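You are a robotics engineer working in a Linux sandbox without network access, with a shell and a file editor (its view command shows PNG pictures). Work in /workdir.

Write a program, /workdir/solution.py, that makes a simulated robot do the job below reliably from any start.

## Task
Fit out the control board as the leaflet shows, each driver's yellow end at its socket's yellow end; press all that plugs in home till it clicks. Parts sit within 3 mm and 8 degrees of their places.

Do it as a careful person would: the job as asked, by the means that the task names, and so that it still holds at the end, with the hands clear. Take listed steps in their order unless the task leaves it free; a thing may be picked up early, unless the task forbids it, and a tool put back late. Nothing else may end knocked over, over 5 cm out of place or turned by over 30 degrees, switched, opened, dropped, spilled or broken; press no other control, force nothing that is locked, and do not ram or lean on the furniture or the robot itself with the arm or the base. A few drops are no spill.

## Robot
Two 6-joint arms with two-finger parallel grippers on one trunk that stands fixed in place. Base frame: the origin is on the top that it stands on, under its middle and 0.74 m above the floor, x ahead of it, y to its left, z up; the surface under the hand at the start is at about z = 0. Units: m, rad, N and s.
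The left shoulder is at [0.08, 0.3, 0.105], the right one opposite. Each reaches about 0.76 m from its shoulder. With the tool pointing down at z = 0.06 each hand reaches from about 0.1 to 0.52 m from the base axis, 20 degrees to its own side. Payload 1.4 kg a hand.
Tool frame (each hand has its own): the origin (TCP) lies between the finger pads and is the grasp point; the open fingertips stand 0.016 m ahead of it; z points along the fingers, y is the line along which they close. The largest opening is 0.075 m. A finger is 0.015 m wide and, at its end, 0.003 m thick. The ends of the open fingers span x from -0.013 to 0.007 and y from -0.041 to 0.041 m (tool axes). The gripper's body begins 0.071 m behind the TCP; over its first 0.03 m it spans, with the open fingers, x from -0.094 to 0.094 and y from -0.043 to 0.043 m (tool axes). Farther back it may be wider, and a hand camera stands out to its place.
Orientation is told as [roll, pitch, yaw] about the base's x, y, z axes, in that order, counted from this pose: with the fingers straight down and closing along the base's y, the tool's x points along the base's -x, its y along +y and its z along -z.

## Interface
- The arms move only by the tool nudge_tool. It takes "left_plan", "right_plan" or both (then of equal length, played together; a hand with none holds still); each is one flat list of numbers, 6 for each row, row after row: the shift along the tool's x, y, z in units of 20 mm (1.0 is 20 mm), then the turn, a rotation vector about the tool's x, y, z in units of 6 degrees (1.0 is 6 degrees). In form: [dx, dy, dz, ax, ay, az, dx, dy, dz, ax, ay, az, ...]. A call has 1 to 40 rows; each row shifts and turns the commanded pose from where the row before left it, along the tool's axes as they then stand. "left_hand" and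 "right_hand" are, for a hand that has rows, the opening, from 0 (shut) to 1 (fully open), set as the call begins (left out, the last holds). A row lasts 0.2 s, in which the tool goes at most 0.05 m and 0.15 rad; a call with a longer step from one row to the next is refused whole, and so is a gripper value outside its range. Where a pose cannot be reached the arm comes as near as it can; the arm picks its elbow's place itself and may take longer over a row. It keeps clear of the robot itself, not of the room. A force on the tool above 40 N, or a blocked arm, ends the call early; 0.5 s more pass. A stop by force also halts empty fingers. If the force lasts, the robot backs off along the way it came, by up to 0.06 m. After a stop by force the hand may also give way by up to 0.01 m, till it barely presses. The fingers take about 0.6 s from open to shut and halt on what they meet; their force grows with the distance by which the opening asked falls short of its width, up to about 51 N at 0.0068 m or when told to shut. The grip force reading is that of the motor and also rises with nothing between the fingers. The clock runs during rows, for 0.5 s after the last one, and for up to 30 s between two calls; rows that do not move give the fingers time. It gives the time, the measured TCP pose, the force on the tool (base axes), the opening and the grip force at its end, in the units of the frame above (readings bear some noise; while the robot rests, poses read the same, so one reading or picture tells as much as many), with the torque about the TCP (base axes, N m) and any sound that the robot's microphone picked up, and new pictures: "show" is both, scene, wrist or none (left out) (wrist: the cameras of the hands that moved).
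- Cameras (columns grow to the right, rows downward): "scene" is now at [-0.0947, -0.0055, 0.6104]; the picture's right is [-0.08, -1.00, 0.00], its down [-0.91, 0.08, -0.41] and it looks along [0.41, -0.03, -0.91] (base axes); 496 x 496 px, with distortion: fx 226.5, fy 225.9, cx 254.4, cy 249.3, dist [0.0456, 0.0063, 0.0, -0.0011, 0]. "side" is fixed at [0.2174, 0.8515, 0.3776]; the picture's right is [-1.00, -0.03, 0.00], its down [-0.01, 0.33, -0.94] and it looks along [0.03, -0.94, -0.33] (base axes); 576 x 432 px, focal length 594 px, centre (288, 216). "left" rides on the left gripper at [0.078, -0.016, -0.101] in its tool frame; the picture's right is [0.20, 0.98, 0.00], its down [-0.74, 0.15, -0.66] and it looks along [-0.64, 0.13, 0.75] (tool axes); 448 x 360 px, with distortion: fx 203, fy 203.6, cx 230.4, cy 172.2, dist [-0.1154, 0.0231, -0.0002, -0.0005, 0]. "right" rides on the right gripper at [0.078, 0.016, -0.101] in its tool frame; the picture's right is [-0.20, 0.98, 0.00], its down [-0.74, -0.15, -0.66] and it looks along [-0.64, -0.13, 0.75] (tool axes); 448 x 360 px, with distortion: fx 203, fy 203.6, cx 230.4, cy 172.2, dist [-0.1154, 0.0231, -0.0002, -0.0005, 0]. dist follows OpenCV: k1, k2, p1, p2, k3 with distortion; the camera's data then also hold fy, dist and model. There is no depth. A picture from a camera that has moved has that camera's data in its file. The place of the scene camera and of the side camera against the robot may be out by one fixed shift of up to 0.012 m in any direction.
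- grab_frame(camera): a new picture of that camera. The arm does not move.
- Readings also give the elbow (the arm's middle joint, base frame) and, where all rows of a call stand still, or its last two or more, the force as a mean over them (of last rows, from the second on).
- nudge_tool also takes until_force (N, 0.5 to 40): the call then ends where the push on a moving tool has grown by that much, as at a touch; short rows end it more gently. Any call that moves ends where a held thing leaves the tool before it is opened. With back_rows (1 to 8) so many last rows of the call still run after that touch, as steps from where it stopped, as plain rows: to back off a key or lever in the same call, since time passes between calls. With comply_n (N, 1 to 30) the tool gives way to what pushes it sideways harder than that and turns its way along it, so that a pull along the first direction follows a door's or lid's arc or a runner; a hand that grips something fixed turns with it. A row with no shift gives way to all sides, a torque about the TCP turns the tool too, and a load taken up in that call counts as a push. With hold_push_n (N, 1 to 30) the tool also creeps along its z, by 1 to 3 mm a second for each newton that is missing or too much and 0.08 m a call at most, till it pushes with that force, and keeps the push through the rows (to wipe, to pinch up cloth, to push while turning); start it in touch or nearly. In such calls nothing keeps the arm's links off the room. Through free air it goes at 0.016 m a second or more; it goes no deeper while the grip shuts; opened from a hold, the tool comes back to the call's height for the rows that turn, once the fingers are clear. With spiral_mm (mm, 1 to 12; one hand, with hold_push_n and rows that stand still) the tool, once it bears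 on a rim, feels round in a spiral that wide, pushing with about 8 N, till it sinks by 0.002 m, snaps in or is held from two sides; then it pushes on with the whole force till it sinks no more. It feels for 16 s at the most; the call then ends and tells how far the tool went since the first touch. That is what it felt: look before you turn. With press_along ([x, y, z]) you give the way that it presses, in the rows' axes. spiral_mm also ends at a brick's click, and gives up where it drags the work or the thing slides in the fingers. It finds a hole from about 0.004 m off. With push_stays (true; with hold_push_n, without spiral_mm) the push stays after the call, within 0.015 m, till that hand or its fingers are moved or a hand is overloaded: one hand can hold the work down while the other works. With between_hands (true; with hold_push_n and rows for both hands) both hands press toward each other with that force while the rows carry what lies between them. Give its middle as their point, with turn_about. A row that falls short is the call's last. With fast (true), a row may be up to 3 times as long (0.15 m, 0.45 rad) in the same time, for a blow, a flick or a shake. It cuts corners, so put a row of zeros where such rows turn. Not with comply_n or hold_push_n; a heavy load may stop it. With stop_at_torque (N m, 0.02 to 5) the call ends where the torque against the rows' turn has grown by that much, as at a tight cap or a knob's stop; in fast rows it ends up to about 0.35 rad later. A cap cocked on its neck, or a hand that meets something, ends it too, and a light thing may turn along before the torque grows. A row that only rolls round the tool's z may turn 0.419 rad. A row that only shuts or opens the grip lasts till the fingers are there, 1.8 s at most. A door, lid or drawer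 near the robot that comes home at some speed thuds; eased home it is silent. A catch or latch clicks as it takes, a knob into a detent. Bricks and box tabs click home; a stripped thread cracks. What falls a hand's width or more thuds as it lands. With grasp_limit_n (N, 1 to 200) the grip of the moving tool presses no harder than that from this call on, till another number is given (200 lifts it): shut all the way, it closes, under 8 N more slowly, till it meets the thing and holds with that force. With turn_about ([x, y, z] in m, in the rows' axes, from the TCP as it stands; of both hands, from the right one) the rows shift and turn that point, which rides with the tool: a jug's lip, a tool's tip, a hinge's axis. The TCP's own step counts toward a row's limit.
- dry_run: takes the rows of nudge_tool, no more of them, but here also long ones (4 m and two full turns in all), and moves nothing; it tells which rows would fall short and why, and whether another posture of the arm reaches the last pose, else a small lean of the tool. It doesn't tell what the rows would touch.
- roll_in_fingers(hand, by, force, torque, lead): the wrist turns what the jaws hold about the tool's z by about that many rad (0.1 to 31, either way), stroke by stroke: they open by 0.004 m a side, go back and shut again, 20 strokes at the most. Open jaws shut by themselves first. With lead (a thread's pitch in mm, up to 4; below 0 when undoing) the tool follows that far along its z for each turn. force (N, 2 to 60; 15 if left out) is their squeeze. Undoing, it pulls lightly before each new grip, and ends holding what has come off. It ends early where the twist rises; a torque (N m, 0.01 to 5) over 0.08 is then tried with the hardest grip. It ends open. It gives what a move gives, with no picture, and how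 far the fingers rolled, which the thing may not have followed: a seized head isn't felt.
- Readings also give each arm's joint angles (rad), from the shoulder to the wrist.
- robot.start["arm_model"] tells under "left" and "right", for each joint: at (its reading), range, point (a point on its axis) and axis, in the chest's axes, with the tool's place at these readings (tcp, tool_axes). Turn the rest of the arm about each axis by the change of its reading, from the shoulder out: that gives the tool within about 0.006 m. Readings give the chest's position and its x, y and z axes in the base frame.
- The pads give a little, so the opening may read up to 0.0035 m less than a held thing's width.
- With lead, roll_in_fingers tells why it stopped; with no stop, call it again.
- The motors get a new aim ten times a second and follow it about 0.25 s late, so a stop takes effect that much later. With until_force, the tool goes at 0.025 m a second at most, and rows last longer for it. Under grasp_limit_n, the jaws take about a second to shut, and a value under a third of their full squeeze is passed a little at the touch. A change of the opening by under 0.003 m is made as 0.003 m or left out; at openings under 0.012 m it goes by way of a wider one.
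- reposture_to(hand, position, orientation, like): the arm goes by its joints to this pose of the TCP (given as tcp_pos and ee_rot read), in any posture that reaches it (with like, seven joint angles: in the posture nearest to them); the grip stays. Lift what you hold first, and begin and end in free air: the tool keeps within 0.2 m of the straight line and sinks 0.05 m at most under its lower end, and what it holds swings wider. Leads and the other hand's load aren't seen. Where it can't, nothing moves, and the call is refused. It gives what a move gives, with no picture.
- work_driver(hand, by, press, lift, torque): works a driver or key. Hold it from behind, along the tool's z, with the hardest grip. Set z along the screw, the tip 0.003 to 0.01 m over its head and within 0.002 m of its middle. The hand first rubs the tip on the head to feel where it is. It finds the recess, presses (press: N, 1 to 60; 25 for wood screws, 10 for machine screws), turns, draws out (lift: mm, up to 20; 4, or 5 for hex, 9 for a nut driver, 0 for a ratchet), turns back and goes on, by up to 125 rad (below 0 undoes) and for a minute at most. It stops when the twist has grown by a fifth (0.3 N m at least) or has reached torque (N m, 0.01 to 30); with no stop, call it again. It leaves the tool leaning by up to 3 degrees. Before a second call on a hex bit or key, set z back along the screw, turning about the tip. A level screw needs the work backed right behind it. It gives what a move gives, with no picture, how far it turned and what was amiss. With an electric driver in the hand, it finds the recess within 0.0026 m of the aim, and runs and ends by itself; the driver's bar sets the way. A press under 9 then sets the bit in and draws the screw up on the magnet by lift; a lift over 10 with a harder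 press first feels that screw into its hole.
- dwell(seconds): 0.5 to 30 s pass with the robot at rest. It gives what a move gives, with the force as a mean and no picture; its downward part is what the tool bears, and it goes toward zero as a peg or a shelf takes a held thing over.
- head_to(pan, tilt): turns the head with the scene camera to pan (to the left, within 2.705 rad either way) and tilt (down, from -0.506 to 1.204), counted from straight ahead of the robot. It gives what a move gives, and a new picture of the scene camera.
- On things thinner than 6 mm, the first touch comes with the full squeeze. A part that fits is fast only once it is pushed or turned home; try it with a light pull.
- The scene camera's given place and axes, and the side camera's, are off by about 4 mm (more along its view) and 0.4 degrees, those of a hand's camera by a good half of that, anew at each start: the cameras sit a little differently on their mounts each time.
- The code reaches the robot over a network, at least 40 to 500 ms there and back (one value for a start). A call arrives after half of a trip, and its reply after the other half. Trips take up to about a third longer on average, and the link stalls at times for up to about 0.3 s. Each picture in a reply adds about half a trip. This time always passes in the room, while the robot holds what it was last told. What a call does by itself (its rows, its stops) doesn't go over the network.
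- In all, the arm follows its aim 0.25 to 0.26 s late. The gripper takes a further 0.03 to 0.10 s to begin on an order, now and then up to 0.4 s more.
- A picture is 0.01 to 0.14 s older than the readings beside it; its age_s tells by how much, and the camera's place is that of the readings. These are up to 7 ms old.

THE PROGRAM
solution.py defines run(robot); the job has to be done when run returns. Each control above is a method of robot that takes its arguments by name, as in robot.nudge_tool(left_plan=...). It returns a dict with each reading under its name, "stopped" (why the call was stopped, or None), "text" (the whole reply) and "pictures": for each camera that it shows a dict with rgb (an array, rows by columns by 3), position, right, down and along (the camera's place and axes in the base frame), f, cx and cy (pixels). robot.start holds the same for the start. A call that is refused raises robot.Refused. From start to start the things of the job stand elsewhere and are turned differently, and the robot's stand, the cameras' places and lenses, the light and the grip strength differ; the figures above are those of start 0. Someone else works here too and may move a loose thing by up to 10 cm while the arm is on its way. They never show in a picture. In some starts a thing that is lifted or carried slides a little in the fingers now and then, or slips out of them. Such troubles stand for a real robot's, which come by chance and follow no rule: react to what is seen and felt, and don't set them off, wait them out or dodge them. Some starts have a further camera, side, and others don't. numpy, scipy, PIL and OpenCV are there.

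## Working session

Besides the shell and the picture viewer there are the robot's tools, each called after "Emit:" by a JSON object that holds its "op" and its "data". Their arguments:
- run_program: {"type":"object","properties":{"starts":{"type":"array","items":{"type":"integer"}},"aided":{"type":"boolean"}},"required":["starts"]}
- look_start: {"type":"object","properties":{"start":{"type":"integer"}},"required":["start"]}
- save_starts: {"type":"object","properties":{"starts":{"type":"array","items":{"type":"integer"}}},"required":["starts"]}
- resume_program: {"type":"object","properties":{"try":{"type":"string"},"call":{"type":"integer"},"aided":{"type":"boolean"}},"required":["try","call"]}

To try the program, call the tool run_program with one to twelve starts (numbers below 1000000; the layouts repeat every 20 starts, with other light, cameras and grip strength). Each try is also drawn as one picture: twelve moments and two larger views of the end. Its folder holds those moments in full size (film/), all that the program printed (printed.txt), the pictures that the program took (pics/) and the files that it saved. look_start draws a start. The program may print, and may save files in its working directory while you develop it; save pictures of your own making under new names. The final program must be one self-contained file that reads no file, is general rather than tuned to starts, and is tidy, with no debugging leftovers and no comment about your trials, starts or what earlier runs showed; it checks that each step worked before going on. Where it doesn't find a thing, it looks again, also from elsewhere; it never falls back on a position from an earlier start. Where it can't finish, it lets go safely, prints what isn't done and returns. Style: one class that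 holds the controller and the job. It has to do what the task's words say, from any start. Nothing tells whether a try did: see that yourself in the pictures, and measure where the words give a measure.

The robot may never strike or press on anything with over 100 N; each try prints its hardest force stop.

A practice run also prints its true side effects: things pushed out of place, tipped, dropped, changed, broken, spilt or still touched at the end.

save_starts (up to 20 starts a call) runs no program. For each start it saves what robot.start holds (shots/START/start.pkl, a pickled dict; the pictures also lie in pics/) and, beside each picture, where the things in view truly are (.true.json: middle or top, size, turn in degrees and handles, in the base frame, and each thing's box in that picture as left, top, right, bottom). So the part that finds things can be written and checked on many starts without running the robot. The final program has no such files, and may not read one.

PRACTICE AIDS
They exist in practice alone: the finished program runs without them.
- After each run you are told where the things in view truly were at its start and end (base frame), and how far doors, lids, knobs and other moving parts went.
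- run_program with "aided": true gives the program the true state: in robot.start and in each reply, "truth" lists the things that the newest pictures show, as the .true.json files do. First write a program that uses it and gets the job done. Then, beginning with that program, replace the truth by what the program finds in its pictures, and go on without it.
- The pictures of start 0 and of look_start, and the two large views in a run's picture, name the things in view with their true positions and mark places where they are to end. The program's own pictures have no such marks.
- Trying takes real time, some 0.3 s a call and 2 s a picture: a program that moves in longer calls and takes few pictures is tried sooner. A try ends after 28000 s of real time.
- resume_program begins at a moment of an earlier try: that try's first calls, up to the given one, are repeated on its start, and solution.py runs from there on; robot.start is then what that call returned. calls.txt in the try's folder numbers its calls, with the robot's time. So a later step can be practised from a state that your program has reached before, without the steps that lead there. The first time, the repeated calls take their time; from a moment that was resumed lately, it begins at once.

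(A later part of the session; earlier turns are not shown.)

```bash
cd /workdir; cat src/f_motion.py src/g_survey.py
```

```text
from e_filter import *

JOINT_WEIGHTS = np.array([1, 1, 1, 0.7, 0.7, 0.45])
REST = np.array([0.35, -0.6, 1.75, 1.3, 0, 0])
STILL = [0.0] * 6


class Job(Job):
    # ------------------------------------------------------------ moving

    def held(self, hand):
        return next((t for t in self.things if t.holder == hand), None)

    def walls(self, hand=None, without=()):
        """All that a hand must keep clear of; with no hand, the same without the arms."""
        shapes = [(TABLE, np.eye(4)), (STAND, np.eye(4))] + self.fences
        shapes += self.arm_shapes(OTHER[hand]) if hand else []
        shapes += [(t.shape, self.where(t)) for t in self.things
                   if t.X is not None and t not in without and t.holder not in set(HANDS) - {OTHER.get(hand)}]
        return joined([walls_of(*shape) for shape in shapes])

    def room(self, hand, q, walls, opening=None, load=True, beyond=0.03):
        """How far an arm, its hand and its load stay off the walls at these joint readings."""
        frames, balls, part = self.links(hand, q), self.balls[hand], self.held(hand)
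        points, radii = balls.points + balls.sides * (self.opening[hand] if opening is None else opening), balls.radii
        if load and part:
            points, radii = np.r_[points, carry(part.X, part.shape.skin)], np.pad(radii, (0, len(part.shape.skin)))
        room = clearance(walls, carry(frames[..., -1, :, :], points), radii, beyond)
        for link, heights, radius in ARM_BALLS:
            centres = carry(frames[..., link, :, :], np.outer(heights, Z_AXIS))
            room = np.minimum(room, clearance(walls, centres, radius, beyond))
        camera = carry(inv(frames[..., 1, :, :]) @ frames[..., -1, :, :], self.mounts[hand][:3, 3])
        return np.minimum(room, norm(camera - np.clip(camera, 0, UPPER_ARM * Z_AXIS)) - 0.07)

    def nudge(self, hand, rows=STILL, opening=None, **options):
        if opening is not None:
            options[hand + '_hand'] = float(np.clip(opening / FULL_OPENING, 0, 1))
        try:
            self.note(self.robot.nudge_tool(**{hand + '_plan': np.ravel(rows).tolist()}, **options))
        except self.robot.Refused as refusal:
            raise Setback(f'a move was refused: {refusal}')
        for part in filter(None, map(self.held, HANDS)):
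            if self.opening[part.holder] < 0.0003:
                part.X = part.holder = None
                raise Setback(f'the {part.name} has slipped out of the fingers')
        return self.reply

    def follow(self, hand, q, **options):
        """Moves along joint readings that begin with the present ones; tells why it stopped early, if it did."""
        rows = rows_for(tool_at(hand, q))
        for first in range(0, len(rows), 40):
            stopped = self.nudge(hand, rows[first:first + 40], **options)['stopped']
            if stopped:
                return stopped
        return None

    def leg(self, hand, start, end, step=0.04, turn=0.14):
        """Joint readings on the straight way between two postures, near enough to each other to be rows."""
        rows = rows_for(tool_at(hand, np.linspace(start, end, 11)))
        count = 10 * max(norm(rows[:, :3]).max() * 0.02 / step, norm(rows[:, 3:]).max() * np.radians(6) / turn)
        return np.linspace(start, end, int(count) + 2)

    def route(self, hand, goal, margin=0.022):
        """Postures that lead to the goal clear of everything, found on a lazily checked random roadmap."""
        walls, ends = self.walls(hand), np.array([self.q[hand], goal])
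        end_room, end_tools = self.room(hand, ends, walls), self.links(hand, ends)[:, -1]

        def clear(q):
            corners = carry(self.links(hand, q)[:, -1], [TIP, (0.09, 0, -0.1), (-0.09, 0, -0.1)])
            away = norm(corners[:, None] - carry(end_tools, [TIP, (0.09, 0, -0.1), (-0.09, 0, -0.1)])).max(-1)
            return self.room(hand, q, walls) > np.minimum(margin, (end_room - 0.002 + 0.15 * away).min(1))

        if clear(self.leg(hand, *ends, 0.012, 0.07)).all():
            return ends
        backed = [shifted(M, way * far) for M in end_tools for far in (0.03, 0.07)
                  for way in (Z_AXIS, -M[:3, 2], unit(Z_AXIS - M[:3, 2] + 1e-3))]
        backed, reach = self.joints(hand, np.array(backed))
        for spread in (0.35, 0.7):
            nodes = ends[0] + self.rng.random((120, 1)) * (ends[1] - ends[0]) + spread * self.rng.normal(size=(120, 6))
            nodes = np.r_[backed[reach > 0.03], np.clip(nodes, JOINT_LOW + 0.1, JOINT_HIGH - 0.1)]
            nodes = np.r_[ends, nodes[clear(nodes)][:60]]
            cost, checked = norm((nodes[:, None] - nodes) * JOINT_WEIGHTS) + 0.1, set()
            for _ in range(150):
                way = cheapest_way(cost)
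                if way is None:
                    break
                for a, b in sorted(set(zip(way, way[1:])) - checked):
                    if not clear(self.leg(hand, nodes[a], nodes[b], 0.012, 0.07)).all():
                        cost[a, b] = cost[b, a] = np.inf
                        break
                    checked.add((a, b))
                else:
                    return nodes[way]
        return None

    def travel(self, hand, goal, postures=None):
        """Goes to a posture by a clear way."""
        for _ in range(2):
            postures = self.route(hand, goal) if postures is None else postures
            if postures is None:
                raise Setback(f'the {hand} hand finds no clear way')
            path = np.concatenate([self.leg(hand, a, b) for a, b in zip(postures, postures[1:])])
            stopped, postures = self.follow(hand, path), None
            if stopped:
                raise Setback(f'the {hand} hand was stopped: {stopped}')
            if norm(rows_for(tool_at(hand, np.array([self.q[hand], goal])))[0]) < 1:
                return
        raise Setback(f'the {hand} hand falls short of its goal')

    def rest(self, hand):
        goal = REST * [SIDE[hand], 1, 1, 1, 1, 1]
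        if norm(self.q[hand] - goal) > 0.2:
            self.travel(hand, goal)

    def slide(self, hand, M, step=0.015, **options):
        """Moves the tool straight to a pose."""
        q, _ = self.joints(hand, straight(self.tool(hand), M, step))
        return self.follow(hand, q, **options)

    def ease(self, hand):
        """Takes the push off a hand."""
        if hand in self.aims:
            self.follow(hand, self.leg(hand, self.aims.pop(hand), self.q[hand], 0.02, 0.08))

    def settle(self, hand, M, within=0.0005, tries=4):
        """Moves the tool straight to a pose and makes up for what its soft joints leave; tells how far off it ends."""
        miss, owed = gap(M, self.tool(hand), M[:3, 3]), np.zeros(6)
        for k in range(tries):
            if norm(miss[:3]) + 0.02 * norm(miss[3:]) < within:
                break
            stopped = self.slide(hand, M)
            if stopped:
                raise Setback(f'the {hand} hand was stopped: {stopped}')
            miss = gap(M, self.tool(hand), M[:3, 3])
            owed = miss + owed * (miss[:3] @ owed[:3] > 0)
            if 0.0035 < norm(miss[:3]) < 0.7 * norm(owed[:3]) > 0.007:  # Something holds it off.
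                self.aims[hand] = self.joints(hand, twist(owed, M[:3, 3]) @ self.tool(hand))[0]
                self.ease(hand)
                self.log('blocked', hand, owed * 1e3)
                break
        self.log('settle', hand, k, miss * 1e3)
        return norm(miss[:3])

    def back_off(self, hand):
        """Takes the push off a hand and draws it away from what it is close to."""
        self.ease(hand)
        M, part, walls = self.tool(hand), self.held(hand), self.walls(hand)
        if self.room(hand, self.q[hand], walls) < 0.01:
            ways = unit([Z_AXIS, -M[:3, 2], Z_AXIS - 0.99 * M[:3, 2], self.where(part)[:3, 2] if part else Z_AXIS])
            paths = shifted(M, ways[:, None] * np.linspace(0.003, 0.03, 8)[:, None])
            q, reach = self.joints(hand, paths)
            self.slide(hand, paths[np.argmax(self.room(hand, q, walls).sum(1) - (reach.min(1) < 0)), -1])

    def showing(self, hand, q, part):
        """The share of a part that a hand's camera would see from a posture."""
        view, lens = Record(name=hand, q={**self.q, hand: q}, opening=self.opening), self.lens[hand]
        X = inv(self.camera(view)) @ self.where(part)
        window = window_of(lens, carry(X, part.shape.verts), 1)
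        seen, whole = ((render(lens, window, part.shape, X, others)[0] > 1).sum() for others in (self.others(view, part), ()))
        return seen / (whole + 1)

    def viewpoint(self, hand, spot, near, far, cost, target=None, top=-0.6, count=4000):
        """Goes to a posture whose camera sees the spot; cost rates the directions and distances it is seen from."""
        side, distance = unit(self.rng.normal(size=(count, 3))), self.rng.uniform(near, far, count)
        ray = np.c_[self.rng.uniform(-0.5, 0.5, count), self.rng.uniform(top, -0.25, count), np.ones(count)]
        R = facing(-side) @ spin(Z_AXIS, self.rng.uniform(-np.pi, np.pi, count)) @ np.swapaxes(facing(ray), 1, 2)
        q, reach = self.joints(hand, pose(R, spot + side * distance[:, None]) @ inv(self.mount(hand, self.state)))
        total = cost(side, distance) + 0.25 * norm((q - self.q[hand]) * JOINT_WEIGHTS)
        order = [k for k in np.argsort(total) if reach[k] > 0.08 and np.isfinite(total[k])]
        walls, screens = self.walls(hand), self.walls(hand, [target])
        for first in range(0, len(order), 25):
            some = np.array(order[first:first + 25])
            sight = spot + side[some, None] * np.geomspace(0.01 if target else 0.18 * distance[some], distance[some], 24).T[..., None]
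            free = some[(self.room(hand, q[some], walls) > 0.02) & (clearance(screens, sight) > 0.002)]
            for k in [k for k in free[:8] if not target or self.showing(hand, q[k], target) > 0.35][:2]:
                postures = self.route(hand, q[k])
                if postures is not None:
                    self.travel(hand, q[k], postures)
                    return side[k]
        raise Setback(f'the {hand} camera cannot see the spot')
from f_motion import *

GROUNDS = [PAINT[name] for name in ('wood', 'grain', 'ply', 'paper')]
PLAN_X, PLAN_Y = np.meshgrid(*map(np.arange, PLAN_LOW, PLAN_HIGH, [PLAN_CELL] * 2))


class Job(Job):
    # ------------------------------------------------------------ looking round

    def snap(self, name):
        """A new picture from a camera at rest."""
        if name == 'scene':
            return self.view_of(name, self.robot.grab_frame(camera=name)['pictures'][name])
        return self.view_of(name, self.nudge(name, show='wrist')['pictures'][name])

    def plan(self, views, height, paints, grounds=GROUNDS):
        return plan_of([(view, self.camera(view)) for view in views], height, paints, grounds)

    def find_board(self, view):
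        """Searches a whole picture for the control board; tells whether it was found."""
        paints, before = ['pcb', 'black', 'yellow', 'case'], (self.board.X, self.cov.copy())
        plan = self.plan([self.masked(view, things=[self.leaflet])], 0.046, paints)
        for _, X in plan_search(plan, self.board.shape, paints, np.arange(60) * np.pi / 30)[:4]:
            self.place(self.board, X, ON_TABLE)
            if self.sight_large(self.board, view):
                return True
        self.board.X, self.cov = before
        return False

    def sight_board(self, view):
        """Measures the control board in a picture; if it has been moved, it is searched for and the step is given up."""
        seen = self.sight_large(self.board, view)
        if seen is False:
            before, scene = carry(self.board.X, self.board.shape.marks), view if view.name == 'scene' else self.snap('scene')
            if not self.sight_large(self.board, scene) and (self.find_board(scene) or self.find_board(view)):
                if norm(carry(self.board.X, self.board.shape.marks) - before).max() > 0.004:
                    self.trying = None
                    raise Setback('the control board has been moved')
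        return seen

    def find_leaflet(self, view):
        plan = np.clip(3 * self.plan([self.masked(view, self.leaflet)], 0, ['paper'], GROUNDS[:3]), -1, 1)
        plan[PLAN_X < self.board.X[0, 3] + 0.06] = 0
        found = plan_search(np.concatenate([plan, -plan], -1), LEAFLET_FOOT, ['paper', 'wood'], np.radians(np.arange(-20, 21, 2)))
        self.place(self.leaflet, shifted(found[0][1], -0.008 * X_AXIS), 0)

    def from_above(self, hand, spot):
        """A picture of a spot on the table from well above."""
        self.viewpoint(hand, np.array([*spot, 0.035]), 0.22, 0.32, lambda side, far: 4 * (1 - side[:, 2]) + 3 * far)
        return self.snap(hand)

    def overview(self, hand):
        """Pictures that cover a hand's side of the table; the arm is calibrated on the control board meanwhile."""
        views = [self.from_above(hand, self.board.X[:2, 3])]
        self.sight_board(views[0])
        for x, out in ((0.2, 0.17), (0.42, 0.2), (0.42, 0.38), (0.22, 0.38)):
            views.append(self.from_above(hand, self.rng.normal((x, self.board.X[1, 3] + SIDE[hand] * out), 0.01)))
            self.sight_large(self.board, views[-1])
        return [self.masked(view, things=[self.board, self.leaflet]) for view in views]

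    def find_tray(self, hand, views):
        """Finds a parts board by its pink holders."""
        tray = self.trays[hand]
        plan = self.plan(views, 0.018, ['pink', 'ply'], [PAINT[name] for name in ('wood', 'grain', 'paper', 'orange', 'scarlet')])
        plan[..., 0] = 4 * np.maximum(plan[..., 0] - np.maximum(plan[..., 1], 0), -0.2)
        plan[..., 1] = 0.3 * np.clip(plan[..., 1], -0.3, 0.3)
        plan[SIDE[hand] * (PLAN_Y - self.board.X[1, 3]) < 0] = 0
        found = plan_search(plan, tray.shape, ['pink', 'ply'], np.radians(np.arange(-120, -59, 2)))
        if tray.X is not None and norm(carry(found[0][1], tray.shape.marks) - carry(tray.X, tray.shape.marks)).max() > 0.025:
            self.forget_loose()
        self.place(tray, found[0][1], ON_TABLE)

    def forget_loose(self):
        for part in self.parts:
            if part.holder is None:
                part.X = None

    def fence_in(self, tall, spots=()):
        """Keeps the arms over the table, above a height while it is unknown what stands there, and off some spots."""
        y = self.board.X[1, 3] / MM
        walls = [block((-300, 900), (y - 900, y - 640), (0, 900)), block((-300, 900), (y + 640, y + 900), (0, 900))]
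        walls += [block(span(spot[0] / MM, 28), span(spot[1] / MM, 28), (0, 45)) for spot in spots]
        self.fences = [(solid(walls + [block((130, 800), (-900, 900), (-10, tall / MM))]), np.eye(4))]

    def first_look(self):
        """Sets the cameras' colours and finds the control board and the leaflet; tells whether it could."""
        for name in ('scene', *HANDS):
            self.balance(name, self.robot.start['pictures'][name])
        scene = self.view_of('scene', self.robot.start['pictures']['scene'])
        for pan, tilt in ((0, 1.0), (0.3, 1.1), (-0.3, 1.1), (0, 1.15)):
            if self.find_board(scene):
                self.find_leaflet(scene)
                return True
            scene = self.view_of('scene', self.robot.head_to(pan=pan, tilt=tilt)['pictures']['scene'])
        return False

    def survey(self):
        """Pictures of the whole table, in which the parts boards are found."""
        self.fence_in(0.065)
        for hand in HANDS:
            self.rest(hand)
        sweep = [self.masked(self.snap('scene'), things=[self.board, self.leaflet])]
        for hand in HANDS:
            views = self.overview(hand)
            mean = dict(self.reply['pictures'][hand], rgb=np.mean([view.rgb for view in views], 0) / self.gains[hand])
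            self.sight_fingers(self.view_of(hand, mean))
            self.find_tray(hand, views + sweep[:1])
            for view in views:
                self.sight_large(self.trays[hand], view)
            sweep += views
            self.rest(hand)
        self.fence_in(0)
        return sweep
```

```bash
cd /workdir; cat src/h_parts.py src/i_grasps.py
```

```text
from g_survey import *

SIGNS = dict(blue=1, red=1, scarlet=1, green=1, orange=1, purple=1, yellow=1, black=0.5, ivory=0.25)
QUARTER_TURNS = turn_of((spin(Z_AXIS, np.arange(4)[:, None] * np.pi / 2) @ facing(np.r_[np.eye(3), -np.eye(3)])).reshape(-1, 3, 3))
BEDS = [PAINT[name] for name in ('wood', 'grain', 'ply', 'pink')]
BOARD_BEDS = BEDS + [PAINT[name] for name in ('pcb', 'terminal', 'black', 'case', 'yellow', 'cream', 'steel')]


def lying(shape, X):
    """How like a pose is to one in which the shape usually lies, from 0 to 1."""
    return max(0, (shape.ups @ X[2, :3]).max()) ** 20


def alike(a, b):
    return a.shape is b.shape and any(norm(turn_of((inv(a.X) @ b.X @ twin)[:3, :3])) < 0.5 for twin in a.shape.twins)


def distinct(ideas):
    """The best idea of each sort, the best first."""
    ideas = sorted(ideas, key=lambda idea: -idea.value)
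    return [idea for k, idea in enumerate(ideas) if not any(alike(idea, better) for better in ideas[:k])]


class Job(Job):
    # ------------------------------------------------------------ finding the parts

    def aboard(self, spot):
        """Whether a spot lies over the control board."""
        return bool((abs(carry(inv(self.board.X), spot)[:2]) < (0.125, 0.085)).all())

    def known(self, aboard):
        """The things whose place is known, but for those on which parts are looked for."""
        return [t for t in self.things if t.X is not None and t not in [*self.trays.values()] + [self.board] * aboard]

    def marked(self, view, aboard):
        """The view with the signs of unknown parts on the table, or on the control board."""
        signs = np.clip(evidence(view.rgb, list(SIGNS), BOARD_BEDS if aboard else BEDS) - 0.5, 0, 1)
        view.signs = (signs * np.array([*SIGNS.values()], F32)).max(-1) * self.masked(view, things=self.known(aboard)).open
        return view

    def shot(self, view, spot, thing=None, radius=0.028):
        into = inv(self.camera(view))
        return Record(view=view, into=into, others=self.others(view, thing), grain=carry(into, spot)[2] / view.lens.f / MM,
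                      grounds=[*grounds_round(view, carry(into, spot), radius), PAINT['pink']])

    def centred(self, views, spot):
        """The middle of what all pictures show near a spot."""
        steps = np.arange(-0.03, 0.031, 0.003)
        grid = np.stack(np.meshgrid(spot[0] + steps, spot[1] + steps, steps + 0.031 + 0.04 * self.aboard(spot)), -1).reshape(21, -1, 3)
        mass = 1
        for view in views:
            px = pixels(view.lens, carry(inv(self.camera(view)), grid)).astype(F32)
            mass = mass * (0.02 + cv2.remap(blur(np.minimum(view.signs, 0.7), 1), px, None, cv2.INTER_LINEAR))
        for _ in range(6):
            weight = mass * np.exp(-(norm(grid - spot) / 0.02) ** 2)
            spot = np.tensordot(weight, grid) / weight.sum()
        return spot

    def worth(self, shots, shape, poses, reach=0):
        """The evidence for a shape in mm2 a picture, and the poses shifted to where it is best."""
        total, moved = 0, []
        for shot, X in zip(shots, poses):
            Y, value, _ = merit(shot.view, shape, shot.into @ X, shot.others, shot.grounds, reach)
            total += value * shot.grain ** 2
            moved.append(inv(shot.into) @ Y)
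        return total / len(shots), moved

    def placed(self, shots, shape, X):
        """An idea of what lies where: a turned shape, shifted onto the pictures."""
        value, poses = self.worth(shots, shape, [X] * len(shots), 5)
        middles = carry(np.array(poses), shape.middle)
        rays = unit(middles - [inv(shot.into)[:3, 3] for shot in shots])
        across = 1.02 * np.eye(3) - rays[:, :, None] * rays[:, None]
        middle = np.linalg.solve(across.sum(0), np.einsum('nij,nj->i', across, middles))
        return Record(value=value * len(shots) + 150 * lying(shape, X), shape=shape, X=shifted(poses[0], middle - middles[0]))

    def refined(self, shots, idea, softs=(1.2,) * 4 + (0.5,) * 3 + (0,) * 4, flat=False):
        """An idea fitted closely, and rated by its colours, its edges and how flat it lies."""
        shape, X, edges = idea.shape, idea.X, 0
        if flat:
            up = X[:3, :3] @ shape.ups[np.argmax(shape.ups @ X[2, :3])]
            X = twist(np.r_[0, 0, 0, np.cross(up, Z_AXIS)], carry(X, shape.middle)) @ X
        X, poses, cov = align_all(shots, shape, X, softs, 0.002 if flat else 0.4)
        for shot, Y in zip(shots, poses):
            middle = carry(shot.into @ Y, shape.middle)
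            fit = compare(shot.view, shape, shot.into @ Y, shot.others, middle, 0)
            edges += fit.edges * shot.grain if fit else 0
        colour = self.worth(shots, shape, poses)[0]
        return Record(value=colour * len(shots) + 0.4 * edges + 150 * lying(shape, X), shape=shape, X=X, colour=colour, edges=edges)

    def recognise(self, views, spot, shapes):
        """What lies at the spot, and by how much that idea beats any other."""
        spot = self.centred(views, spot)
        shots = [self.shot(view, spot) for view in views]
        ideas = [self.placed(shots, shape, inv(shot.into) @ X) for shape in shapes for shot in shots[-2:]
                 for X in guesses(shot.view, shape, carry(shot.into, spot), shot.grounds, shot.into[:3, 2], 3)]
        ideas = distinct([self.refined(shots, idea) for idea in distinct(ideas)[:5]])
        best = ideas[0]
        turned = [self.placed(shots, shape, best.X @ twist(np.r_[0, 0, 0, turn], shape.core))
                  for shape in shapes if shape.kind == best.shape.kind for turn in QUARTER_TURNS]
        ideas = distinct(ideas + [self.refined(shots, idea) for idea in distinct(turned)[:7] if not alike(idea, best)])
        ideas = distinct(ideas + [self.refined(shots, ideas[0], [0.5] * 3 + [0] * 7, flat) for flat in (False, True)])
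        ideas[0].lead = ideas[0].value - max([0] + [idea.value for idea in ideas[1:]])
        ideas[0].ideas = ideas
        return ideas[0]

    def floors(self, *more):
        return joined([walls_of(TABLE, np.eye(4))] + [walls_of(t.shape, t.X) for t in (*self.trays.values(), *more)])

    def lay(self, part, X):
        """Takes a part to lie at a pose, at the height at which it rests on what is under it."""
        shape, lifts = part.shape, np.arange(-0.003, 0.007, 0.00025)
        if shape.kind == 'stick' and X[2, 1] < 0:
            X = X @ HALF_TURN
        middle, points = carry(X, shape.middle), carry(X, shape.skin[(shape.skin[:, 2] >= 0) | (X[2, 2] < 0.9)])
        points = middle + (points - middle) * (1 if shape.kind == 'bridge' else [0.7, 0.7, 1])
        clear = clearance(self.floors(self.board), points + lifts[:, None, None] * Z_AXIS) > -0.0001
        rests = clear[-1] and not clear[0]
        self.place(part, shifted(X, rests * lifts[clear.argmax()] * Z_AXIS),
                   scatter([0.002, 0.002, 0.0007 if rests else 0.002], np.array([0.04, 0.04, 0.06]) * min(1, 0.04 / shape.radius)))

    def forget(self, part):
        """Gives up the estimate of a part; the search for it will begin where it was."""
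        self.hints.append(self.middle(part))
        part.X = part.holder = None

    def find_bridge(self, bridge, views):
        """Finds the bridge, however it lies, in pictures from above."""
        shape, paints = bridge.shape, ['grey', 'black']
        plan = self.plan(views, 0.033, paints, BEDS) * self.area()[..., None]
        found = [plan_search(plan, shape, paints, np.arange(45) * np.pi / 22.5, spin(X_AXIS, roll))[0][1]
                 for roll in np.arange(5) * np.pi / 4]
        spot = np.median(carry(np.array(found), shape.middle), 0)
        shots = [Record(view=view, into=inv(self.camera(view)), others=self.others(view, bridge), grounds=BEDS, grain=1)
                 for view in views]
        shots = sorted(shots, key=lambda shot: -self.worth([shot], shape, found[:1], 10)[0])[:3]
        ideas = [self.refined(shots, self.placed(shots, shape, shifted(X, 0.004 * Z_AXIS)), [3] * 5 + [1.5] * 5 + [0.5] * 5)
                 for X in found]
        best = max(ideas, key=lambda idea: idea.value)
        self.log('bridge', [int(i.value) for i in ideas], best.X[:3, 3], best.X[2, :3])
        if best.value > 1000:
            self.lay(bridge, best.X)

    def area(self):
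        """The cells of the plan where parts may lie."""
        return (PLAN_X > 0.125) & (PLAN_X < 0.6) & (abs(PLAN_Y - self.board.X[1, 3]) < 0.56)

    def blobs(self, views, aboard):
        """Spots on the table, or on the control board, where the pictures show something unknown; the clearest first."""
        maps, strength, height = [self.marked(view, aboard).signs for view in views], 0, 0
        for level in (0.047, 0.057, 0.07) if aboard else (0.005, 0.015, 0.025, 0.04):
            total, weight = 0, 0.5
            for view, signs in zip(views, maps):
                px, shown = plan_pixels(view, self.camera(view), level)
                total, weight = total + cv2.remap(signs, px, None, cv2.INTER_LINEAR) * shown, weight + shown
            mean = blur((total / weight).astype(F32), 1.3) * self.area()
            height, strength = np.where(mean > strength, level, height), np.maximum(mean, strength)
        peaks = np.flatnonzero((strength == cv2.dilate(strength, np.ones((9, 9), np.uint8))) & (strength > 0.05))
        peaks = peaks[np.argsort(-strength.flat[peaks])]
        spots = np.c_[PLAN_X.flat[peaks], PLAN_Y.flat[peaks], height.flat[peaks]]
        return [spot for spot in spots if self.aboard(spot) == aboard and self.vacant(spot)]

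    def vacant(self, spot):
        """Whether a spot lies clear of all that is known."""
        known = joined([walls_of(t.shape, self.where(t)) for t in self.known(self.aboard(spot))])
        return clearance(known, spot + np.outer([0, 0.008], Z_AXIS)) > 0.008

    def identify(self, spot):
        """Looks at a spot from several sides till it is clear which of the missing parts lies there, and how."""
        hand, aboard, views, sides, idea = HANDS[int(spot[1] < 0)], self.aboard(spot), [], [], None
        missing = {id(part.shape): part for part in self.parts if part.X is None and part.shape.kind != 'bridge'}

        def cost(side, far):
            if not sides:
                return 1.5 * (1 - side[:, 2]) + 8 * far
            total = 3 * np.maximum((side @ np.array(sides).T).max(1) - 0.55, 0) + 4 * np.maximum(0.5 - side[:, 2], 0) + 8 * far
            return total - (abs(side @ idea.X[:3, 0]) if idea else 0)

        self.rest(OTHER[hand])
        for _ in range(4):
            sides.append(self.viewpoint(hand, spot, 0.11, 0.19, cost))
            views.append(self.snap(hand))
            for thing in (self.board, self.trays[hand]):
                self.sight_large(thing, views[-1])
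            view = self.marked(views[-1], aboard)
            seen = carry(inv(self.camera(view)), spot)
            near = crop(view.signs, window_of(view.lens, seen[None], 0.022 * view.lens.f / seen[2]))
            if near.sum() * (seen[2] / view.lens.f / MM) ** 2 < 25:
                return
            if len(views) > 1:
                idea = self.recognise(views, spot, [part.shape for part in missing.values()])
                self.log('idea', spot * 1e3, len(views), idea.shape.kind, idea.shape.colour, int(idea.value), int(idea.lead), idea.X[2, :3])
                if idea.value < 90 * len(views):
                    return
                spot = carry(idea.X, idea.shape.middle)
                if idea.lead > 120 and idea.value > 200 * len(views):
                    break
        if idea.value > 120 * len(views):
            self.lay(missing[id(idea.shape)], idea.X)

    def examine(self, spots):
        """Identifies what lies at these spots, as long as parts are missing."""
        while spots and any(part.X is None for part in self.parts[:-1]):
            spot = spots.pop(0)
            self.fence_in(0, [other for other in spots[:12] if norm(other - spot) > 0.03])
            with suppress(Setback):
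                self.identify(spot)
            spots = [other for other in spots if self.vacant(other)]
        self.fence_in(0)

    def find_parts(self, shape):
        """Looks for the parts whose place is not known, till one more of this shape is found."""
        def missing():
            return sum(part.X is None and part.shape is shape for part in self.parts)

        before, hints, self.hints = missing(), self.hints, []
        self.examine([spot for spot in hints if spot[2] < 0.04 + 0.05 * self.aboard(spot)])
        if missing() < before:
            return
        views, bridge = self.survey(), self.parts[-1]
        if bridge.X is None:
            self.find_bridge(bridge, views)
        self.examine(self.blobs(views, False)[:24])
        if missing() >= before:
            self.examine(self.blobs(views, True)[:4])
        if missing() >= before:
            self.forget_loose()
            raise Setback(f'the {shape.colour} {shape.kind} is not found')
from h_parts import *

SLACK, LEAST_OPENING = 0.006, 0.013


def grasps_of(shape):
    """Ways to hold a part: the tool's pose in its frame, the width, the middle and the area of the contact."""
    low, high = shape.corners.min(1), shape.corners.max(1)
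    cell, rows = max(MM, shape.radius / 50), []
    for axis in (1, 2) if shape.kind == 'bridge' else (0, 1):
        y = np.eye(3)[axis]
        steps = [np.arange(a + cell / 2, b, cell) if k != axis else [0] for k, (a, b) in enumerate(zip(low.min(0), high.max(0)))]
        points = np.stack(np.meshgrid(*steps), -1).reshape(-1, 3)
        inside = (((points[:, None] > low) & (points[:, None] < high)) | (y > 0)).all(-1)
        faces = np.array([np.where(inside, reach, -1).max(1) for reach in (high[:, axis], -low[:, axis])])
        body = inside[:, low[:, 2] >= 0].any(1)
        for z in spin(y, np.arange(24) * np.pi / 12) @ np.roll(y, 1):
            for R in (np.c_[np.cross(way, z), way, z] for way in (y, -y)):
                P = points @ R
                (x0, _, z0), x1 = P[body].min(0), P[body, 0].max()
                if shape.kind == 'bridge':
                    z0 = P[body & (abs(points[:, 0]) < 0.02), 2].min()
                across, depth = np.meshgrid(np.linspace(-1, 1, 5) * min((x1 - x0) / 4, 0.02), [3.5, 4.5, 6, 8, 10.5, 14, 19])
                origins = np.c_[across.ravel() + (x0 + x1) / 2, np.zeros(depth.size), z0 + depth.ravel() * MM] - TIP
                x, back = P[:, 0] - origins[:, :1], TIP[2] - (P[:, 2] - origins[:, 2:])
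                under = (back > 0) & (x < 0.0068) & (x > -0.0034 - 0.89 * back)
                reach = np.where(under, faces[:, None], -1).max(-1)
                touch = (under & body & (abs(back - 0.0125) < 0.0105) & (x > -0.014)) & (faces[:, None] > reach[..., None] - 0.0012)
                area = touch.sum(-1).min(0) * (cell / MM) ** 2
                for k in np.flatnonzero((area > 14) & (reach.sum(0) < 0.06)):
                    offset = y * (reach[0, k] - reach[1, k]) / 2
                    rows.append((pose(R, R @ origins[k] + offset), reach[:, k].sum(), points[touch[:, k].all(0) | touch[0, k]].mean(0) + offset, area[k]))
    G, width, contact, area = map(np.array, zip(*rows))
    firm = 25 / area + 10 * abs(contact[:, 0]) * (shape.kind == 'bridge')
    return Record(G=G, width=width, give=0.0045 + 0 * width, contact=contact, firm=firm, cost=firm,
                  luck=np.random.default_rng(0).random(len(G)))


def some(grasps, which, extra=0):
    """A choice of grasps, with more cost."""
    return Record(**{key: values[which] + (extra if key == 'cost' else 0) for key, values in vars(grasps).items()})


def cheapest(grasps):
    return grasps.cost.min(initial=np.inf)


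def backed(M, distance):
    return M @ pose(p=-distance * Z_AXIS)


def wide_of(width):
    return np.maximum(width + SLACK, LEAST_OPENING)


def pinch_cost(room, enough):
    """The cost of passing something with little room."""
    return np.maximum(1 - room / enough, 0) ** 2


class Job(Job):
    # ------------------------------------------------------------ choosing how to hold a part

    def grasps(self, shape):
        if shape.grasps is None:
            shape.grasps = grasps_of(shape)
        return shape.grasps

    def rough_grasps(self, part, count=3000):
        """Ways to pinch a lying part across its middle, whichever faces or edges the fingers meet."""
        X, middle = self.where(part), self.middle(part)
        yaw, pitch, lean = self.rng.uniform(-1, 1, (3, count))
        R = spin(Z_AXIS, np.pi * yaw) @ spin(Y_AXIS, pitch) @ spin(X_AXIS, 0.4 * lean ** 3) @ DOWN
        points = carry(X, part.shape.verts) - middle
        across, depth = R[:, :, 1] @ points.T, self.rng.uniform(0.2, 0.9, count) * points[:, 2].min()
        tips = middle + R[:, :, 1] * (across.max(1) + across.min(1))[:, None] / 2 + depth[:, None] * Z_AXIS
        width = np.ptp(across, axis=1)
        cost = 30 * width + 50 * depth + abs(lean) ** 3
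        rough = Record(G=inv(X) @ pose(R, tips - R @ TIP), width=width, give=width, contact=0 * tips, firm=cost + 3, cost=cost)
        return some(rough, width < 0.06)

    def beam(self, grasps, count):
        """Cheap grasps of many sorts."""
        return some(grasps, np.argsort(grasps.cost + 0.6 * grasps.luck)[:count])

    def distrust(self, hand, grasps):
        """The cost of grasps that are like those with which a hand has lately failed."""
        cost = np.zeros(len(grasps.G))
        for G in [G for failed, G in self.shunned if failed == hand]:
            apart = norm(carry(grasps.G, TIP) - carry(G, TIP)) / 0.006, norm(norm(grasps.G[:, :3, :3] - G[:3, :3])) / 0.6
            cost += 0.4 + 2 * np.exp(-apart[0] ** 2 - apart[1] ** 2)
        return cost

    def workable(self, hand, grasps, X, lift, lean, walls, spare=0.0008):
        """The grasps that a hand can reach and leave at a part's pose and carry off by a lift; with their cost there."""
        M = X @ grasps.G
        q, reach = self.joints(hand, np.array([M, backed(M, 0.035), shifted(M, lift)]))
        tilt = np.arccos(np.clip(-M[:, 2, 2], -1, 1))
        keep = (reach[0] > 0.06) & (reach.min(0) > -0.04) & (tilt < lean)
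        cost = tilt ** 2 + pinch_cost(reach.min(0), 0.25) + 2 * (reach.min(0) < 0.06) + self.distrust(hand, grasps)
        grasps, q, M = some(grasps, keep, cost[keep]), q[0, keep], M[keep]
        grasps.q = q
        if not keep.any():
            return grasps
        opening = wide_of(grasps.width)[:, None, None]
        room = self.room(hand, q, walls, opening, False, 0.006)
        aside = self.room(hand, self.joints(hand, shifted(M, 0.004 * Z_AXIS))[0], walls, opening, False, 0.006)
        keep = room > -0.0015
        return some(grasps, keep, (0.7 * pinch_cost(aside, 0.004) + (0.4 + 200 * spare) * pinch_cost(room, spare))[keep])

    def lift_of(self, part):
        """The move that takes a part off the table or out of a socket."""
        return 0.025 * self.where(part)[:3, 2] if part.holder == 'board' else 0.04 * Z_AXIS

    def picks(self, hand, part, grasps=None):
        return self.workable(hand, grasps or self.grasps(part.shape), self.where(part), self.lift_of(part), 1.0, self.walls(None, [part]))

    def fittings(self, hand, part, step, grasps):
        """The grasps with which a hand can plug a part in, each with the seat, in the board's frame, that it leads to."""
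        found, walls = [], self.walls(None, [part])
        for twin in step.shape.twins:
            X = self.board.X @ step.seat @ twin
            fits = self.workable(hand, grasps, X, (step.shape.plug + 0.02) * unit(X[:3, 2] + Z_AXIS), 0.75, walls, 0.006)
            aim = strain(hand, fits.q, X[:3, 3], -18 * X[:3, 2])
            fits.cost += 0.6 * fits.cost + 60 * norm(fits.contact[:, :2]) + 1.5 * norm(aim) + 3 * (joint_room(fits.q + aim) < 0.03)
            if step.shape.kind == 'stick' and len(fits.q):
                fits.cost += 0.5 * (fits.G[:, 2, 0] > 0)  # The hand would shade it from its camera.
                fits.cost += min(self.backing(OTHER[hand], step.seat, fits.q[fits.cost.argmin()]).cost, 7)
            fits.seat = np.broadcast_to(step.seat @ twin, fits.G.shape)
            found.append(vars(fits))
        return Record(**{key: np.concatenate([fits[key] for fits in found]) for key in found[0]})

    def pass_costs(self, giver, given, taken):
        """For each pair of grasps: the cost of passing the part from the one to the other."""
        rel = inv(given.G)[:, None] @ taken.G
        cost, balls = np.full(rel.shape[:2], np.inf), self.close_balls[OTHER[giver]]
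        planes, corners = walls_of(hand_shape(giver, 0, SLACK), np.eye(4))
        pairs = np.argwhere(rel[..., 2, 2] < 0.35)
        for a, b in (chunk.T for chunk in np.array_split(pairs, len(pairs) // 200 + 1) if len(chunk)):
            openings = np.array([taken.width[b] - 0.001, wide_of(taken.width[b])])
            points = carry(rel[a, b], balls.points + balls.sides * openings[..., None, None])
            body = clearance((planes[12:], corners[12:]), points[1][:, balls.radii > 0], 0.004, 0.01)
            points[..., 1] = abs(points[..., 1]) - given.width[a, None] / 2
            room = np.minimum(body, clearance((planes[6:12], corners[6:12]), points, balls.radii, 0.006).min(0))
            cost[a, b] = np.where(room > 0.0005, 1 + 2.5 * pinch_cost(room, 0.005) + 3 * np.maximum(rel[a, b, 2, 2], 0), np.inf)
        return cost

    def best_plan(self, part, step):
        """The cheapest chain of (hand, grasp) that takes a part from where it is to its seat, and its cost."""
        every, plans = self.grasps(part.shape), []
        ends = {hand: self.beam(self.fittings(hand, part, step, every), 120) for hand in HANDS}
        starts = {part.holder: self.as_held(part)} if part.holder in HANDS else {hand: self.picks(hand, part) for hand in HANDS}
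        for passes in range(3):
            for hand, first in starts.items():
                if 1.5 * passes + cheapest(first) >= min([np.inf] + [plan.cost for plan in plans]):
                    continue
                hands = [(hand, OTHER[hand])[k % 2] for k in range(passes + 1)]
                between = self.beam(some(every, slice(None), self.distrust(OTHER[hand], every)), 200)
                layers = [self.beam(first, 120), between][:passes] + [ends[hands[-1]]] if passes else [
                    self.fittings(hand, part, step, first)]
                if not len(layers[-1].cost):
                    continue
                total, back = layers[0].cost, []
                for giver, given, taken in zip(hands, layers, layers[1:]):
                    sums = total[:, None] + self.pass_costs(giver, given, taken) + taken.cost
                    total, back = sums.min(0), [sums.argmin(0)] + back
                chosen = [total.argmin()]
                for links in back:
                    chosen.insert(0, links[chosen[0]])
                plans.append(Record(cost=total.min(), hands=hands, grasps=[some(*pair) for pair in zip(layers, chosen)]))
        return min(plans, key=lambda plan: plan.cost, default=Record(cost=np.inf))

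    def as_held(self, part):
        return Record(G=inv(part.X)[None], width=part.grasp.width[None], contact=part.grasp.contact[None],
                      cost=np.array([part.grasp.firm]), luck=np.zeros(1))
```

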